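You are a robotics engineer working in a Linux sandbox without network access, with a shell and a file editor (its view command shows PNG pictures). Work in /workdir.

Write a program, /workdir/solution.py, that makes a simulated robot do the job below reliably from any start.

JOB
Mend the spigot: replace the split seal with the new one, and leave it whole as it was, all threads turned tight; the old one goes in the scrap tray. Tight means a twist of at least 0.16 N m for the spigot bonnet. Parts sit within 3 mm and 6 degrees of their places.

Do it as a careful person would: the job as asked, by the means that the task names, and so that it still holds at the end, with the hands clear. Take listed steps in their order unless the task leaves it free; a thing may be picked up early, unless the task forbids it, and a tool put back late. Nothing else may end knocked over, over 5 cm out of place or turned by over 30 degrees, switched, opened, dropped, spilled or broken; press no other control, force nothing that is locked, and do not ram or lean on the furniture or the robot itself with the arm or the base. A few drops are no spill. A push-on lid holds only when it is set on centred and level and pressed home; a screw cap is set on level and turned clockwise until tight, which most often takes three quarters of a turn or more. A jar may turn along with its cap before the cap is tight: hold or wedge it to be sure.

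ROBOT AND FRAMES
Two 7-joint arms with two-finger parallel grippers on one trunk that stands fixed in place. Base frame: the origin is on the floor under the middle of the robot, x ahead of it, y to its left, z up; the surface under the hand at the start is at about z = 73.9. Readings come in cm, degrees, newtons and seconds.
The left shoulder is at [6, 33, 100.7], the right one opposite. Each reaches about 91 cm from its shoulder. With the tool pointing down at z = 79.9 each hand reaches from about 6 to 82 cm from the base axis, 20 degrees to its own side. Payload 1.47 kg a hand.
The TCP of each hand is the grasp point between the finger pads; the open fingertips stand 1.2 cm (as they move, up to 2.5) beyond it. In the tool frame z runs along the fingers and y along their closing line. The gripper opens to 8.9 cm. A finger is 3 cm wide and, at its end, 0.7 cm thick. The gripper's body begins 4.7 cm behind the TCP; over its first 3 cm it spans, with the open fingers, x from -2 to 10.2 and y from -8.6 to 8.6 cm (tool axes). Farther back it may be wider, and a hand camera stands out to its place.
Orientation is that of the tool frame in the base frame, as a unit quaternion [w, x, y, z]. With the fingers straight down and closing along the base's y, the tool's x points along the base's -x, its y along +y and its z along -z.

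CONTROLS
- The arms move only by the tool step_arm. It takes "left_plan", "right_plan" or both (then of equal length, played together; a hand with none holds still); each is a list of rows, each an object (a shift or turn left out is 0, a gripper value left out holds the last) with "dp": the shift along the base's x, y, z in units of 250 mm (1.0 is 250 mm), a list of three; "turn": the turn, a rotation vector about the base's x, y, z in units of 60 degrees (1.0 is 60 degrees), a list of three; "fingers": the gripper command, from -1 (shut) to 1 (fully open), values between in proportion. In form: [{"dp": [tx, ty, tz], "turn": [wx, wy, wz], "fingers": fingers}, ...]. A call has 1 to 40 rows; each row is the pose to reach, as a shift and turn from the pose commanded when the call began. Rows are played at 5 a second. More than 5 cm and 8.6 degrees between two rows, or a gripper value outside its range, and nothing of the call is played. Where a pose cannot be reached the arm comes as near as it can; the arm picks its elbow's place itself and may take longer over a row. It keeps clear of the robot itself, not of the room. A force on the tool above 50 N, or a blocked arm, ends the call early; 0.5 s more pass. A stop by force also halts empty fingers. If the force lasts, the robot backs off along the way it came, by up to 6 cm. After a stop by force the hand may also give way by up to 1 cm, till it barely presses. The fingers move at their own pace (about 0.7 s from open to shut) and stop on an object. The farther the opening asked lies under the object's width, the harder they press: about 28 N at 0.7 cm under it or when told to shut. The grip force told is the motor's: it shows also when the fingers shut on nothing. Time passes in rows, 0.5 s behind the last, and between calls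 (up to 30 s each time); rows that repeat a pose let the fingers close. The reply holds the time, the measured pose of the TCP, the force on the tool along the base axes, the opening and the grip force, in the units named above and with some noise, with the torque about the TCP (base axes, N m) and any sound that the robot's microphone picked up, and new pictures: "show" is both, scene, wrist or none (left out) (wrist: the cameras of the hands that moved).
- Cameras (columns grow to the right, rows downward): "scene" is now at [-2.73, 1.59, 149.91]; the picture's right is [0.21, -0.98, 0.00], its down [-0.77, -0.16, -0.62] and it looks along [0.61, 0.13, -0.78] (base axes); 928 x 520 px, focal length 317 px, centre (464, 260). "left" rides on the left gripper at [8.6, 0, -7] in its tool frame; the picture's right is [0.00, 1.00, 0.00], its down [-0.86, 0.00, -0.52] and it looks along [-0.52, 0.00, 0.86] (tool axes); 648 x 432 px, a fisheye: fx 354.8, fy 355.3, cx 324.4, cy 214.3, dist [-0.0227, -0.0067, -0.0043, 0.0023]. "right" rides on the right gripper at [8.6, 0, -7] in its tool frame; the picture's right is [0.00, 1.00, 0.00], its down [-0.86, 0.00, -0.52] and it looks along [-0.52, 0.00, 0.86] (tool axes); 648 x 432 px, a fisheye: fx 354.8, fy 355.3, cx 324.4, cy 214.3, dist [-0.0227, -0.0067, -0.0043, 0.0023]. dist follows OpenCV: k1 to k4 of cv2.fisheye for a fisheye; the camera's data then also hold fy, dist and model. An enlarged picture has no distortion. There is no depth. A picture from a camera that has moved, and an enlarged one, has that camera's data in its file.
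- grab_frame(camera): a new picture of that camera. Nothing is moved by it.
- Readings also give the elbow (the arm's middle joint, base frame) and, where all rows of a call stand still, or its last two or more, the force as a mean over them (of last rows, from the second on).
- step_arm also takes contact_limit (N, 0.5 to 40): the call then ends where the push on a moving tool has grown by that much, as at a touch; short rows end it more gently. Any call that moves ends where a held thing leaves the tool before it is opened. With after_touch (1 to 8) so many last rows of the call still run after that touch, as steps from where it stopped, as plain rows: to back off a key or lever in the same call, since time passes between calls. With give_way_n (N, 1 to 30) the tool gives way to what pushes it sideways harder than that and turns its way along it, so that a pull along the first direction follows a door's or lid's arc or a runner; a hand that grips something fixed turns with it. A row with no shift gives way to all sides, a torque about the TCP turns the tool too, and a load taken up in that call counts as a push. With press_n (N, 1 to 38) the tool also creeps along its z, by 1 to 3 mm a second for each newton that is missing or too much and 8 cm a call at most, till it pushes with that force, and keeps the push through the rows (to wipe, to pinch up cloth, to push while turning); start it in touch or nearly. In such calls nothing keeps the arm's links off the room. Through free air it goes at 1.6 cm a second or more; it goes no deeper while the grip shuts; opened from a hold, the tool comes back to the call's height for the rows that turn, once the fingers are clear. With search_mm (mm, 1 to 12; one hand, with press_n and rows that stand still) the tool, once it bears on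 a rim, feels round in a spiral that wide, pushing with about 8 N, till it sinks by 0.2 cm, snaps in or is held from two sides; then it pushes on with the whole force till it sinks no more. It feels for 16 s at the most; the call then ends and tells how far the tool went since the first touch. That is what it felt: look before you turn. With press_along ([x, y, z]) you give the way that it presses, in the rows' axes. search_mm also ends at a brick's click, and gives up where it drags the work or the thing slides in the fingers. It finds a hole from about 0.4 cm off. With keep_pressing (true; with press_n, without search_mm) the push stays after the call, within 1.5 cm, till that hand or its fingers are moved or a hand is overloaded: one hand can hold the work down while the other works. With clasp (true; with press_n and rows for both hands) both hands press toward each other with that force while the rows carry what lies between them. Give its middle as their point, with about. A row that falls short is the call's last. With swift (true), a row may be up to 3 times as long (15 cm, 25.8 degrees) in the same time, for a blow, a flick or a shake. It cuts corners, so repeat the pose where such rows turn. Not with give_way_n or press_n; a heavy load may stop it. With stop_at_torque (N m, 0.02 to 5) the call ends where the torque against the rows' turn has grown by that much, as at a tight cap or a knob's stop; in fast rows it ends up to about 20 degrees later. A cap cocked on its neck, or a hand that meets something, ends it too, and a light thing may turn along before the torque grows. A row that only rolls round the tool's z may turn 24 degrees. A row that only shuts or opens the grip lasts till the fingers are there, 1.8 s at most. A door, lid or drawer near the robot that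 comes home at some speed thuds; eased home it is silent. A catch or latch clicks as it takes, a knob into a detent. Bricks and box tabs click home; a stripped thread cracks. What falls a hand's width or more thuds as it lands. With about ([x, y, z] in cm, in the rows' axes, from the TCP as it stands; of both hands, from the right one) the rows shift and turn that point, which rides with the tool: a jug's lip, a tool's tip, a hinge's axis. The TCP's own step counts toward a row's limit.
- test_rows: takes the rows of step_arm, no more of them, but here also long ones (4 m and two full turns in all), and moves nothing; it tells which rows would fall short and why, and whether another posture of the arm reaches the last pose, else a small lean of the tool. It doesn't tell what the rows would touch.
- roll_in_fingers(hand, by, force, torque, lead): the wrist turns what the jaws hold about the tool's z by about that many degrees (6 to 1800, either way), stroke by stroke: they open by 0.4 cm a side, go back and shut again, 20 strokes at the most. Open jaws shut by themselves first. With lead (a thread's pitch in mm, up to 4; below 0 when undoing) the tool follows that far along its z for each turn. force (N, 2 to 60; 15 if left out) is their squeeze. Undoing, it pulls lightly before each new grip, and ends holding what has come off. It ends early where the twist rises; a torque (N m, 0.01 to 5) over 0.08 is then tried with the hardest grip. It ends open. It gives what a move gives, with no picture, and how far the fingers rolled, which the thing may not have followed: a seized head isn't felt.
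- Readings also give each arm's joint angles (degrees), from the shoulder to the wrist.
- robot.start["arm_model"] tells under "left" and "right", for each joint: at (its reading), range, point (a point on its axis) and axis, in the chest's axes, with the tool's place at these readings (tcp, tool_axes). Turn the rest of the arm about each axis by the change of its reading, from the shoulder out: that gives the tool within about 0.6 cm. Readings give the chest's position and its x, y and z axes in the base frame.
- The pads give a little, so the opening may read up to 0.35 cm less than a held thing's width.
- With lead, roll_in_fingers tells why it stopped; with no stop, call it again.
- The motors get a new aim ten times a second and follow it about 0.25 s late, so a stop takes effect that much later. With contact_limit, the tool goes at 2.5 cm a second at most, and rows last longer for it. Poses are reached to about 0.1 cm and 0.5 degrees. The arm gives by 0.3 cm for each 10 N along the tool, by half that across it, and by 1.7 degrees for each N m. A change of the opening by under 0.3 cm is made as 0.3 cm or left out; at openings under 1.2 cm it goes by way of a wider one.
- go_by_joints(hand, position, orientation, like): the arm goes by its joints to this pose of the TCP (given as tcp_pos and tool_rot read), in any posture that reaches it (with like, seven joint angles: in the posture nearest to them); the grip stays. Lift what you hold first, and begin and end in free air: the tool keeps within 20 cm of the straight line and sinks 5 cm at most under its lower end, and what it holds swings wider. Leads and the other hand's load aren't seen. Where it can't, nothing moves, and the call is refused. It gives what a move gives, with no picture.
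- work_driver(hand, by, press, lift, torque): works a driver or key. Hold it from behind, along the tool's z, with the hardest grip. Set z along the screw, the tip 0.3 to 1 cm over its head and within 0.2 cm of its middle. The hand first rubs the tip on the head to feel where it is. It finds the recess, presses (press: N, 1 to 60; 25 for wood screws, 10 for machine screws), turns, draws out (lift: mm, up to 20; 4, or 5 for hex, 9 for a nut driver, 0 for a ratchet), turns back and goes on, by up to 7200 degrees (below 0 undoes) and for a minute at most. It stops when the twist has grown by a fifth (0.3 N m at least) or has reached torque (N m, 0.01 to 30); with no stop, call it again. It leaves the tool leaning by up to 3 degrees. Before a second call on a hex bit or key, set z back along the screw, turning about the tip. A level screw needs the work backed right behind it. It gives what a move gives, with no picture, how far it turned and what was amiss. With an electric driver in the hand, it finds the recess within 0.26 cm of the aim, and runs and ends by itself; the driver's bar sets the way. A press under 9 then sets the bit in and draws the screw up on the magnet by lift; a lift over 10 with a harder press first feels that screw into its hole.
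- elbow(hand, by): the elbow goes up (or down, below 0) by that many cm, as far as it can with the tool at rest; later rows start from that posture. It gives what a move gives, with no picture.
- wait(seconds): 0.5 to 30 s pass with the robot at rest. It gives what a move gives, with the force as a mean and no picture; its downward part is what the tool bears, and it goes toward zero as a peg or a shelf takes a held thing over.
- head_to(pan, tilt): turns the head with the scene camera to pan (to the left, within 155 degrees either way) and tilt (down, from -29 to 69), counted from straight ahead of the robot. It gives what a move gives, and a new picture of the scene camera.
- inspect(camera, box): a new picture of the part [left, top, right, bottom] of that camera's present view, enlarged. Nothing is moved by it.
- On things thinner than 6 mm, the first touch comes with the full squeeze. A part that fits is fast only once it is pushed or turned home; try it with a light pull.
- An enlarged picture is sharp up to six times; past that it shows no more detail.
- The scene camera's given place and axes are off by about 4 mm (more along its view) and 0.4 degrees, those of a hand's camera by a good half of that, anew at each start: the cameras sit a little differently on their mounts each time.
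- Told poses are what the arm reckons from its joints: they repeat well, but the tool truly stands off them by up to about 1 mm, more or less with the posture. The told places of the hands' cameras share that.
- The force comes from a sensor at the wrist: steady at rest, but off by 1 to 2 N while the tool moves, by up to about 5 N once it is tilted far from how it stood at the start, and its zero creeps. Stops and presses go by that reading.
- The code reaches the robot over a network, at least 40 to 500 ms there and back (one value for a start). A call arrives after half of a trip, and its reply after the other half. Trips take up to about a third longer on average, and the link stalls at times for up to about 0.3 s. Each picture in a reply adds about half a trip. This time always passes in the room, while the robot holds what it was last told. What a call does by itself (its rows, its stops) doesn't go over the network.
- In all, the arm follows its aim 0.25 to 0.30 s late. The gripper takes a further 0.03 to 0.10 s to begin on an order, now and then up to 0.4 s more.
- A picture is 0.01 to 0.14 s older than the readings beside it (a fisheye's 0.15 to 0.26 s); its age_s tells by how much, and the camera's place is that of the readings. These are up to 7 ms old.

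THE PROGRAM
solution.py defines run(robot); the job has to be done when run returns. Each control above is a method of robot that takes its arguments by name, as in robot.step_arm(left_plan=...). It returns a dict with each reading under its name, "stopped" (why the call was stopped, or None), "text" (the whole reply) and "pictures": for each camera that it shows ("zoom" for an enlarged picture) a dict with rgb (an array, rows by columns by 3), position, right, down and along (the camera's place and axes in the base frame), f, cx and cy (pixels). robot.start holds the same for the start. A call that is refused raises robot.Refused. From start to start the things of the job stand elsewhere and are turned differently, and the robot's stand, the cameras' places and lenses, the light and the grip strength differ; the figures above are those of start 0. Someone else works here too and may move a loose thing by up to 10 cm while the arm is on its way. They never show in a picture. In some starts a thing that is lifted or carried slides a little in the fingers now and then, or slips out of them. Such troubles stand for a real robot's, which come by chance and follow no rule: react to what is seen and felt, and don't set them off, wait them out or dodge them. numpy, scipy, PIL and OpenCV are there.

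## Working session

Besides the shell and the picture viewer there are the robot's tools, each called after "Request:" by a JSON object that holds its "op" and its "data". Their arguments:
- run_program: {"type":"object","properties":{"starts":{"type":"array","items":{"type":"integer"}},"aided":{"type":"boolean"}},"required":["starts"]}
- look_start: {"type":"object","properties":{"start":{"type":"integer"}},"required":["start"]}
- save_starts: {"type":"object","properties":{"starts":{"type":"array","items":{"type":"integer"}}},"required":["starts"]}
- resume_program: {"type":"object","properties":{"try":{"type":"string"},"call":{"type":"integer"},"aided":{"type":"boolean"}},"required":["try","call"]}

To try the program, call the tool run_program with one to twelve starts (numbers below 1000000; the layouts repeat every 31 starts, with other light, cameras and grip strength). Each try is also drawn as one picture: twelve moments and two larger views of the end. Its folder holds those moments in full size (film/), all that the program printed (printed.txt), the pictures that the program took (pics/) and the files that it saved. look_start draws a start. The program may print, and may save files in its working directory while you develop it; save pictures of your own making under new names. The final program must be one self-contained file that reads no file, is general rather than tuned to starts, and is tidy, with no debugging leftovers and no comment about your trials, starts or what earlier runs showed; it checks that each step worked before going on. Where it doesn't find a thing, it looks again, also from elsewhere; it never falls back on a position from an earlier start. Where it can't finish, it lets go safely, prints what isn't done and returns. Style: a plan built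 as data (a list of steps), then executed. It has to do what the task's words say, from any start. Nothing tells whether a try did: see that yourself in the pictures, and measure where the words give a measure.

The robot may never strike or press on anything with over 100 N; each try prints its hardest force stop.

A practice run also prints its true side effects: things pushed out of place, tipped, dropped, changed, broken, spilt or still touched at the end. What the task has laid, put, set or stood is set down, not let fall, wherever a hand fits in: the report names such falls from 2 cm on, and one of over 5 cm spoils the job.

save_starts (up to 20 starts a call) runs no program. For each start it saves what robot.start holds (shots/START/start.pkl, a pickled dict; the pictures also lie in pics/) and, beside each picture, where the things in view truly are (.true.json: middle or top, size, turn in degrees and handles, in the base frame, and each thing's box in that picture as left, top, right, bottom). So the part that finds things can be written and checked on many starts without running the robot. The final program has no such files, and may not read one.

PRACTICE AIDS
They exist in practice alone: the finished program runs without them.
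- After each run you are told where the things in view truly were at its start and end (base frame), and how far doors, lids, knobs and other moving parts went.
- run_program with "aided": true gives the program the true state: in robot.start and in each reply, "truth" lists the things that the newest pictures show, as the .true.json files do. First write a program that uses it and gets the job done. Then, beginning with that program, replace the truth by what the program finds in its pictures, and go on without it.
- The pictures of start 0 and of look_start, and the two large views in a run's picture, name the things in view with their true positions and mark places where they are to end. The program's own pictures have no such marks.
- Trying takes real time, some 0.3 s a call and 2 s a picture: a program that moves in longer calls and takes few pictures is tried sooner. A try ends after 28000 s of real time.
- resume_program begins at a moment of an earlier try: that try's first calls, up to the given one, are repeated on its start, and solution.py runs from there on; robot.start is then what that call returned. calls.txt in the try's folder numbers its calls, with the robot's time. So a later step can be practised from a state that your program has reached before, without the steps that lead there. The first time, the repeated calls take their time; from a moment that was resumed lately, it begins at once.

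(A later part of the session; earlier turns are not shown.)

View /tmp/a.png

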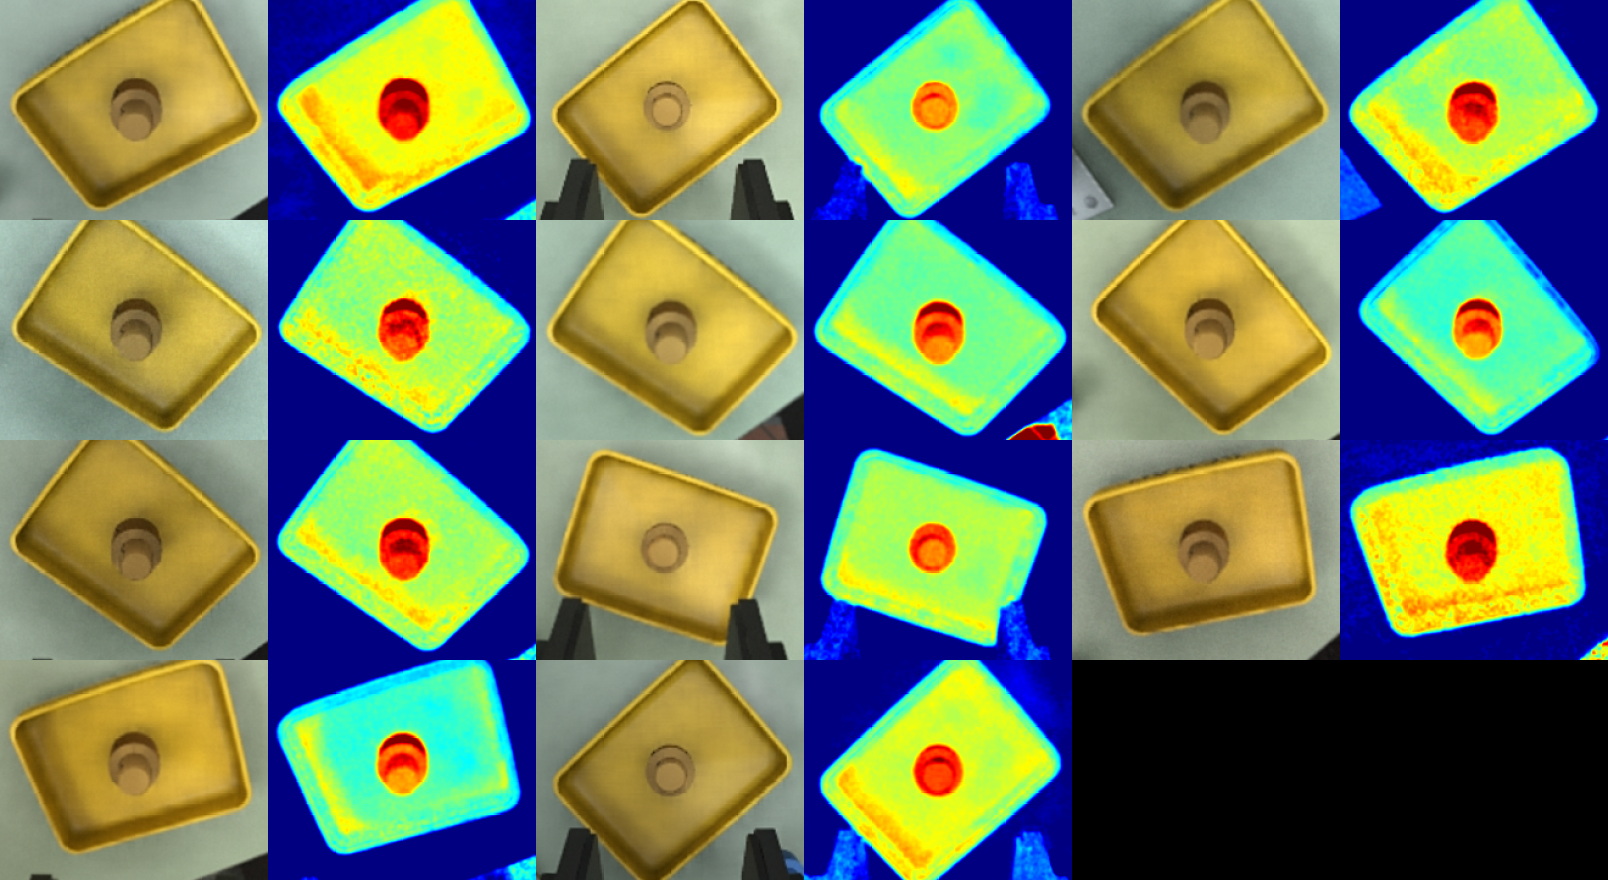

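```bash
cd /workdir && wc -l dev/sol.py && sed -n 1,420p dev/sol.py
```

```text
1292 dev/sol.py
"""Mend the spigot: open it, swap the split seal for the new one, and close it tight again.

The job is the list of steps in PLAN. Each step looks before it acts and checks its result;
after a setback (a part that slipped, was moved or did not seat) it is taken up again from
what is then seen. Lengths are in cm, angles in degrees, forces in newtons.
"""
from dataclasses import dataclass, replace
from itertools import chain, product

import cv2
import numpy as np
from scipy import ndimage
from scipy.spatial.transform import Rotation

UP = np.array([0.0, 0.0, 1.0])
TABLE = 74.0
NECK = 9.05            # top of the spigot's open neck, above the table
BORE = 1.4             # inner radius of that neck
TRAY = (5.5, 4.25)     # half length and half width of the scrap tray

FULL_OPENING = 8.9
FINGER_TIP = 2.45      # how far shut fingers reach beyond the TCP
WRIST_REACH = 62.0     # from the shoulder to the wrist joint
WORK_YAW = 90.0        # at the spigot the hand's camera looks along the table

TIGHT = 0.16           # N m that the bonnet has to bear
TIGHTEN_TO = 0.3
HARDEST_PUSH = 38.0
ATTEMPTS = 6


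class Setback(Exception):
    """A step did not come off; it may be tried again."""


# ---------------------------------------------------------------- parts and poses

def unit(vectors):
    return vectors / np.linalg.norm(vectors, axis=-1, keepdims=True)


def heading(angle):
    """The level direction at this angle from the base's x."""
    angle = np.radians(angle)
    return np.stack([np.cos(angle), np.sin(angle), 0 * angle], axis=-1)


def angle_of(vector):
    return np.degrees(np.arctan2(vector[1], vector[0]))


def apart(a, b):
    """The level distance between points."""
    return np.linalg.norm(np.subtract(a, b)[..., :2], axis=-1)


def wrapped(angle):
    return (angle + 180) % 360 - 180


@dataclass(frozen=True)
class Pose:
    """Where a round part is: the middle of its base, and the direction of its axis."""
    base: np.ndarray
    axis: np.ndarray

    def at(self, height):
        return self.base + np.multiply.outer(height, self.axis)

    def moved(self, twist, pivot):
        """Shifted by twist[:3] and turned about the pivot by the rotation vector twist[3:]."""
        turn = Rotation.from_rotvec(twist[3:], degrees=True)
        return Pose(pivot + turn.apply(self.base - pivot) + twist[:3], turn.apply(self.axis))

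    @property
    def upright(self):
        return self.axis[2] > 0.7

    @property
    def lying(self):
        return abs(self.axis[2]) <= 0.7


@dataclass(frozen=True)
class Part:
    """A round part; heights count from its base along its axis."""
    name: str
    colour: str
    shape: tuple        # stacked cylinders: (radius, from, to)
    rims: tuple         # circles that show as edges: (radius, height)
    seat: float         # height of its base above the table when it is fitted
    hold: float         # height of the TCP in an upright grip
    width: float        # the opening in that grip
    waist: float        # where it is taken in any other grip
    paint: float = 0.0  # height at which its colour begins
    droop: float = 0.0  # how far its top end sinks when it lies

    @property
    def length(self):
        return self.shape[-1][2]

    @property
    def radius(self):
        return max(radius for radius, _, _ in self.shape)

    def above(self, height):
        """What is left of the part above this height."""
        return replace(self, rims=tuple(rim for rim in self.rims if rim[1] >= height),
                       shape=tuple((r, max(low, height), high) for r, low, high in self.shape
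                                   if high > height))

    def surface(self, pose):
        """Points on each of its cylinders."""
        across = unit(np.cross(pose.axis, UP if pose.lying else heading(0.0)))
        ring = heading(np.arange(0, 360, 15.0))[:, :2] @ [across, np.cross(pose.axis, across)]
        return np.array([np.concatenate([centre + r * ring for centre in pose.at(np.linspace(low, high, 3))])
                         for r, low, high in self.shape])


BONNET = Part('bonnet', 'red', shape=((2.19, 0, 4.95),),
              rims=((2.19, 0), (1.75, 0), (2.19, 4.95), (0.66, 4.95)),
              seat=7.87, hold=3.45, width=4.4, waist=2.6)
STEM = Part('stem', 'red', shape=((1.19, 0, 2), (0.9, 2, 3.6), (0.59, 3.6, 6.2)),
            rims=((1.19, 0), (1.19, 2), (0.59, 5), (0.45, 6.2)),
            seat=8.8, hold=4.7, width=1.8, waist=2.1, paint=5.0, droop=8.0)
NEW_SEAL = Part('new seal', 'blue', shape=((1.1, 0, 0.35), (1.27, 0.35, 2.17), (0.75, 2.17, 3.8)),
                rims=((1.1, 0), (1.27, 0.35), (1.27, 2.17), (0.75, 2.17), (0.75, 3.8)),
                seat=6.6, hold=5.1, width=1.5, waist=2.1)
OLD_SEAL = replace(NEW_SEAL, name='split seal', colour='tan')
CLOSED = replace(BONNET, name='bonnet with the stem showing',
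                 shape=BONNET.shape + ((0.59, 4.95, 7.13),),
                 rims=((2.19, 0), (2.19, 4.95), (0.59, 5.93), (0.45, 7.13)))


@dataclass(frozen=True)
class Stance:
    """A pose of a hand. Its camera looks toward yaw; lean tilts the fingers to the camera's side."""
    tcp: np.ndarray
    yaw: float
    lean: float = 0.0

    @property
    def rotation(self):
        return Rotation.from_euler('ZY', [self.yaw, 180 + self.lean], degrees=True)

    @property
    def overhang(self):
        """How far the lowest corner of a finger is under the TCP."""
        lean = np.radians(self.lean)
        return FINGER_TIP * np.cos(lean) + 1.5 * abs(np.sin(lean))

    def shifted(self, by):
        return replace(self, tcp=self.tcp + by)

    def level_at(self, z):
        return self.shifted((z - self.tcp[2]) * UP)

    def toward(self, other, share):
        return Stance(self.tcp + share * (other.tcp - self.tcp), self.yaw + share * (other.yaw - self.yaw),
                      self.lean + share * (other.lean - self.lean))

    def to_tool(self, pose):
        back = self.rotation.inv()
        return Pose(back.apply(pose.base - self.tcp), back.apply(pose.axis))

    def from_tool(self, pose):
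        return Pose(self.tcp + self.rotation.apply(pose.base), self.rotation.apply(pose.axis))


# ---------------------------------------------------------------- seeing

class View:
    """A picture with its camera, and the colours in it balanced on the pale green table."""

    def __init__(self, picture, hand=None):
        mount = hand.mount if hand else np.zeros(6)
        told = np.array([picture['right'], picture['down'], picture['along']], float)
        self.origin = picture['position'] + mount[:3] @ told
        self.axes = Rotation.from_rotvec(mount[3:], degrees=True).as_matrix().T @ told
        self.fingers = (hand.stance, hand.opening) if hand else None

        self.focal = np.array([picture['f'], picture.get('fy', picture['f'])])
        self.centre = np.array([picture['cx'], picture['cy']])
        self.angles = np.linspace(0, 1.4, 2000)
        if picture.get('model') == 'fisheye':
            self.radii = self.angles * np.polyval([*picture['dist'][::-1], 1], self.angles ** 2)
        else:
            self.radii = np.tan(self.angles)

        self.rgb = cv2.GaussianBlur(picture['rgb'].astype(np.float32), (0, 0), 0.8)
        logs = np.log(cv2.GaussianBlur(self.rgb, (0, 0), 0.6) + 6)
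        self.light = logs[..., 1]
        self.red, self.blue = logs[..., 0] - self.light, logs[..., 2] - self.light
        table = ((abs(self.red + self.blue + 0.24) < 0.11) & (abs(self.red - self.blue) < 0.2)
                 & (self.light > 4.3))
        if table.mean() > 0.02:
            self.red -= np.median(self.red[table]) + 0.11
            self.blue -= np.median(self.blue[table]) + 0.11

    def project(self, points):
        local = (points - self.origin) @ self.axes.T
        aside = np.linalg.norm(local[..., :2], axis=-1, keepdims=True) + 1e-9
        radius = np.interp(np.arctan2(aside, local[..., 2:]), self.angles, self.radii)
        return self.centre + self.focal * local[..., :2] / aside * radius

    def rays(self, pixels):
        flat = (pixels - self.centre) / self.focal
        radius = np.linalg.norm(flat, axis=-1, keepdims=True) + 1e-9
        angle = np.interp(radius, self.radii, self.angles)
        return np.concatenate([flat / radius * np.sin(angle), np.cos(angle)], axis=-1) @ self.axes

    def hit(self, rays, z):
        """Where the rays meet this level."""
        return self.origin + rays * (z - self.origin[2]) / np.minimum(rays[..., 2:], -1e-3)

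    @staticmethod
    def sample(image, pixels, border=cv2.BORDER_REPLICATE):
        return cv2.remap(image, pixels.astype(np.float32), None, cv2.INTER_LINEAR, borderMode=border)

    def mask(self, colour):
        r, b = self.red, self.blue
        if colour == 'table':
            sure = maybe = (abs(r + b + 0.25) < 0.09) & (abs(r - b) < 0.08) & (self.light > 4.0)
        elif colour == 'red':
            sure, maybe = r + 1.5 * np.minimum(b, 0) > 0.25, (r > 0.2) & (r > -b)
        elif colour == 'blue':
            sure, maybe = (b - r > 0.55) & (b > 0.15), (b - r > 0.35) & (b > 0.05)
        elif colour == 'yellow':
            sure = maybe = (b < -0.45) & (r + 0.15 * b < 0.1)
        else:
            sure = maybe = (b < -0.3) & (r + 0.15 * b > 0.08) & (r < -0.65 * b)
        core = cv2.morphologyEx(sure.astype(np.uint8), cv2.MORPH_OPEN, np.ones((3, 3)))
        return cv2.dilate(core, np.ones((7, 7))) & maybe

    def patches(self, colour):
        """The outlines of the patches of this colour."""
        outlines, _ = cv2.findContours(self.mask(colour), cv2.RETR_EXTERNAL, cv2.CHAIN_APPROX_NONE)
        return [outline[:, 0] for outline in outlines]

    def edges(self, part, pose):
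        """Points on those edges of the part that the camera can see, and the edges' directions."""
        eye = self.origin - pose.base
        outward = eye - (eye @ pose.axis) * pose.axis
        plane = unit(np.array([outward, np.cross(pose.axis, outward)]))
        points, tangents = [], []
        for radius, height in part.rims:
            turns = np.linspace(0, 360, int(16 + 20 * radius), endpoint=False)
            points.append(pose.at(height) + radius * heading(turns)[:, :2] @ plane)
            tangents.append(heading(turns + 90)[:, :2] @ plane)
        for (radius, low, high), side in product(part.shape, (-1, 1)):
            heights = np.arange(low + 0.15, high - 0.1, 0.25)
            turn = side * np.degrees(np.arccos(min(radius / np.linalg.norm(outward), 1)))
            points.append(pose.at(heights) + radius * heading(turn)[:2] @ plane)
            tangents.append(np.tile(pose.axis, (len(heights), 1)))
        points, tangents = np.concatenate(points), np.concatenate(tangents)

        sight = points[:, None] + np.arange(0.1, 7, 0.1)[:, None] * unit(self.origin - points)[:, None]
        along = (sight - pose.base) @ pose.axis
        aside = np.linalg.norm(sight - pose.at(along), axis=-1)
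        hidden = np.any([(aside < radius - 0.02) & (along > low + 0.01) & (along < high - 0.01)
                         for radius, low, high in part.shape], axis=(0, 2))
        if self.fingers:
            stance, opening = self.fingers
            x, y, z = np.moveaxis((sight - stance.tcp) @ stance.rotation.as_matrix(), -1, 0)
            behind = (abs(x) < 1.55) & (abs(abs(y) - opening / 2 - 0.6) < 0.7) & (z < FINGER_TIP + 0.1)
            hidden |= behind.any(axis=1) & (behind.any(axis=1).mean() < 0.8)
        return points[~hidden], tangents[~hidden]

    def fit(self, part, pose, shifts, turns=(), pivot=None):
        """Move the pose, by up to the given shifts and turns, till its edges lie on the picture's.

        Returns the pose and how sharply its edges show, from 0 to 1.
        """
        twists = np.array([[*shift, 0, 0, 0] for shift in shifts] + [[0, 0, 0, *turn] for turn in turns])
        pivot = pose.at(part.length / 2) if pivot is None else pivot
        first, amounts = pose, np.zeros(len(twists))
        for scale in (1, 0.3, 0.1):
            points, tangents = self.edges(part, pose)
            pixels = self.project(points)
            normals = unit(self.project(points + 0.02 * tangents) - pixels + 1e-9)[:, ::-1] * [-1, 1]
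            flow = twists[:, None, :3] + np.cross(np.radians(twists[:, None, 3:]), points - pivot)
            across = ((self.project(points + flow / 100) - pixels) * normals).sum(axis=-1) * 100
            reach = abs(across).max(axis=1) * scale

            # Edge strength along each normal, in quarters of a pixel.
            half = int(4 * reach.sum()) + 4
            offsets = np.arange(-half - 2, half + 3)[:, None] / 4
            colours = self.sample(self.rgb, pixels[:, None] + offsets * normals[:, None])
            slope = np.linalg.norm(colours[:, 4:] - colours[:, :-4], axis=-1)
            strength = slope / (slope + 8)

            ranges = [np.linspace(-scale, scale, 2 * int(np.clip(r / 1.5, 5, 14)) + 1) for r in reach]
            steps = np.stack(np.meshgrid(*ranges), axis=-1).reshape(-1, len(ranges))
            scores = strength[np.arange(len(points)), (4 * steps @ across + half + 0.5).astype(int)].mean(axis=1)
            best = np.argmax(scores - 0.02 * ((amounts + steps) ** 2).sum(axis=1))
            amounts += steps[best]
            pose = first.moved(amounts @ twists, pivot)
        return pose, scores[best]

    def overlap(self, part, pose, patch):
        """How well the coloured portion of the part covers the patch, from 0 to 1."""
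        drawn, seen = np.zeros((2, *self.light.shape), np.uint8)
        for cylinder in part.above(part.paint).surface(pose):
            cv2.fillConvexPoly(drawn, cv2.convexHull(self.project(cylinder).round().astype(np.int32)), 1)
        cv2.fillPoly(seen, [patch], 1)
        return np.count_nonzero(drawn & seen) / np.count_nonzero(drawn | seen)


@dataclass(frozen=True)
class Sighting:
    """A patch that has the colour and about the size of a part, if that part is at this place."""
    patch: np.ndarray
    ray: np.ndarray
    place: np.ndarray
    misfit: float


def sightings(view, part, level):
    """What could be the part, were its base at this level."""
    painted = part.above(part.paint)
    span = 1.08 * np.sqrt(sum(2 * radius * (high - low) for radius, low, high in painted.shape))
    for patch in view.patches(part.colour):
        rays = view.rays(cv2.convexHull(patch)[:, 0])
        moments = cv2.moments(patch)
        if moments['m00'] < 4:
            continue
        ray = view.rays(np.array([moments['m10'], moments['m01']]) / moments['m00'])
        middle = view.hit(ray, level + (part.paint + part.length) / 2)
        size = np.sqrt(abs(np.cross(rays, np.roll(rays, 1, axis=0)).sum(axis=0) @ ray) / 2)
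        misfit = abs(np.log(size * np.linalg.norm(middle - view.origin) / span))
        if ray[2] < -0.3 and misfit < 0.55:
            yield Sighting(patch, ray, np.array([*middle[:2], level]), misfit)


# ---------------------------------------------------------------- what is on the table

class Bench:
    """What is known of the table: its bare places, and where the things of the job are."""

    def __init__(self):
        self.cells = np.stack(np.meshgrid(np.arange(10.0, 115), np.arange(-80.0, 81), [TABLE],
                                          indexing='ij'), axis=-1)[:, :, 0]
        self.bare = np.zeros(self.cells.shape[:2], bool)
        self.spigot = None      # foot of its axis
        self.pipe = heading(0.0)
        self.tray = None        # its middle, and the direction of its long side
        self.fitted = [OLD_SEAL, STEM, BONNET]
        self.loose = {}         # part: pose

    def notice(self, view):
        """Take in what a picture shows of the table, the tray and the new seal."""
        seen = view.sample(view.mask('table'), view.project(self.cells), cv2.BORDER_CONSTANT)
        self.bare |= ndimage.binary_opening(seen, np.ones((2, 2)))
        for patch in view.patches('yellow'):
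            rays = view.rays(patch)
            middle, sides, angle = cv2.minAreaRect(view.hit(rays, TABLE + 1.1)[:, :2].astype(np.float32))
            middle = np.array([*middle, TABLE])
            excess = np.sort(sides)[::-1] - 2 * np.array(TRAY)
            if rays[:, 2].max() < -0.5 and np.all(abs(excess - 1.2) < 2) and self.bare_round(middle, 9) > 0.3:
                self.tray = Pose(middle, heading(angle + 90.0 * (sides[1] > sides[0])))
        if NEW_SEAL in self.loose:
            last = self.loose[NEW_SEAL].base
            places = [place for place in self.places_of(view, NEW_SEAL) if apart(place, last) < 13]
            if len(places) == 1 and apart(places[0], last) > 3:
                self.loose[NEW_SEAL] = Pose(places[0], UP)

    def bare_round(self, point, radius):
        """The share of the table that is bare on a circle round the point."""
        return self.bare[abs(apart(self.cells, point) - radius) < 1].sum() / (4 * np.pi * radius)

    def places_of(self, view, part):
        """Places on the table where the picture shows something like the part, the likeliest first."""
        found = sorted(sightings(view, part, TABLE), key=lambda sighting: sighting.misfit)
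        return [sighting.place for sighting in found
                if self.bare_round(sighting.place, 4) > 0.3 or self.floor(sighting.place) > TABLE]

    def on_plate(self, points, margin=0.0):
        offset = points - self.spigot
        return ((abs(offset @ self.pipe - 1) < 5.5 + margin)
                & (abs(offset @ np.cross(UP, self.pipe)) < 6 + margin))

    def in_tray(self, points, margin=0.0):
        offset = points - self.tray.base
        return ((abs(offset @ self.tray.axis) < TRAY[0] + margin)
                & (abs(offset @ np.cross(UP, self.tray.axis)) < TRAY[1] + margin))

    def floor(self, point):
        """The level on which a loose part rests here."""
        raised = (self.spigot is not None and self.on_plate(point)) or (self.tray and self.in_tray(point))
        return TABLE + 0.45 * bool(raised)

    def seated(self, part, raised=0.0):
        return Pose(self.spigot + (part.seat + raised) * UP, UP)

    def perched(self, pose):
        """Is a part in this pose up on the spigot?"""
        return pose.base[2] > TABLE + 6 and apart(pose.base, self.spigot) < 3

    def obstacles(self, without=None):
        """Points on all that a hand must keep off. What is not known rises like a ramp."""
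        unknown = np.maximum.accumulate(self.bare, axis=0) & ~self.bare
        points = [part.surface(pose).reshape(-1, 3)[::2] for part, pose in self.loose.items() if part != without]
        if self.spigot is not None:
            unknown &= ~self.on_plate(self.cells, 1.5)
            points += [part.surface(self.seated(part)).reshape(-1, 3)[::2] for part in self.fitted]
            body = [(x, y, z) for x, y, z in product(np.arange(-2, 7.1), (-2.7, -1.8, 0, 1.8, 2.7), (3, 6, NECK))
                    if np.hypot(x, y) < 2.2 or (x > 0 and abs(y) < 2 and z < NECK) or x > 4]
            points.append(self.spigot + np.array(body) @ [self.pipe, np.cross(UP, self.pipe), UP])
        if self.tray:
            unknown &= ~self.in_tray(self.cells, 2)
            rim = self.in_tray(self.cells, 0.5) & ~self.in_tray(self.cells, -0.5)
            points.append(self.cells[rim] + 2.2 * UP)
        depth = ndimage.distance_transform_edt(unknown)
        ramp = (depth > 2) & (depth < 16)
        points.append(self.cells[ramp] + np.outer(2 * depth[ramp] - 3.5, UP))
        return np.concatenate(points)

    def free_spots(self):
        """Places with bare table all round, each with the room that it has."""
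        taken = ~self.bare | self.in_tray(self.cells, 1) | self.on_plate(self.cells, 1)
```

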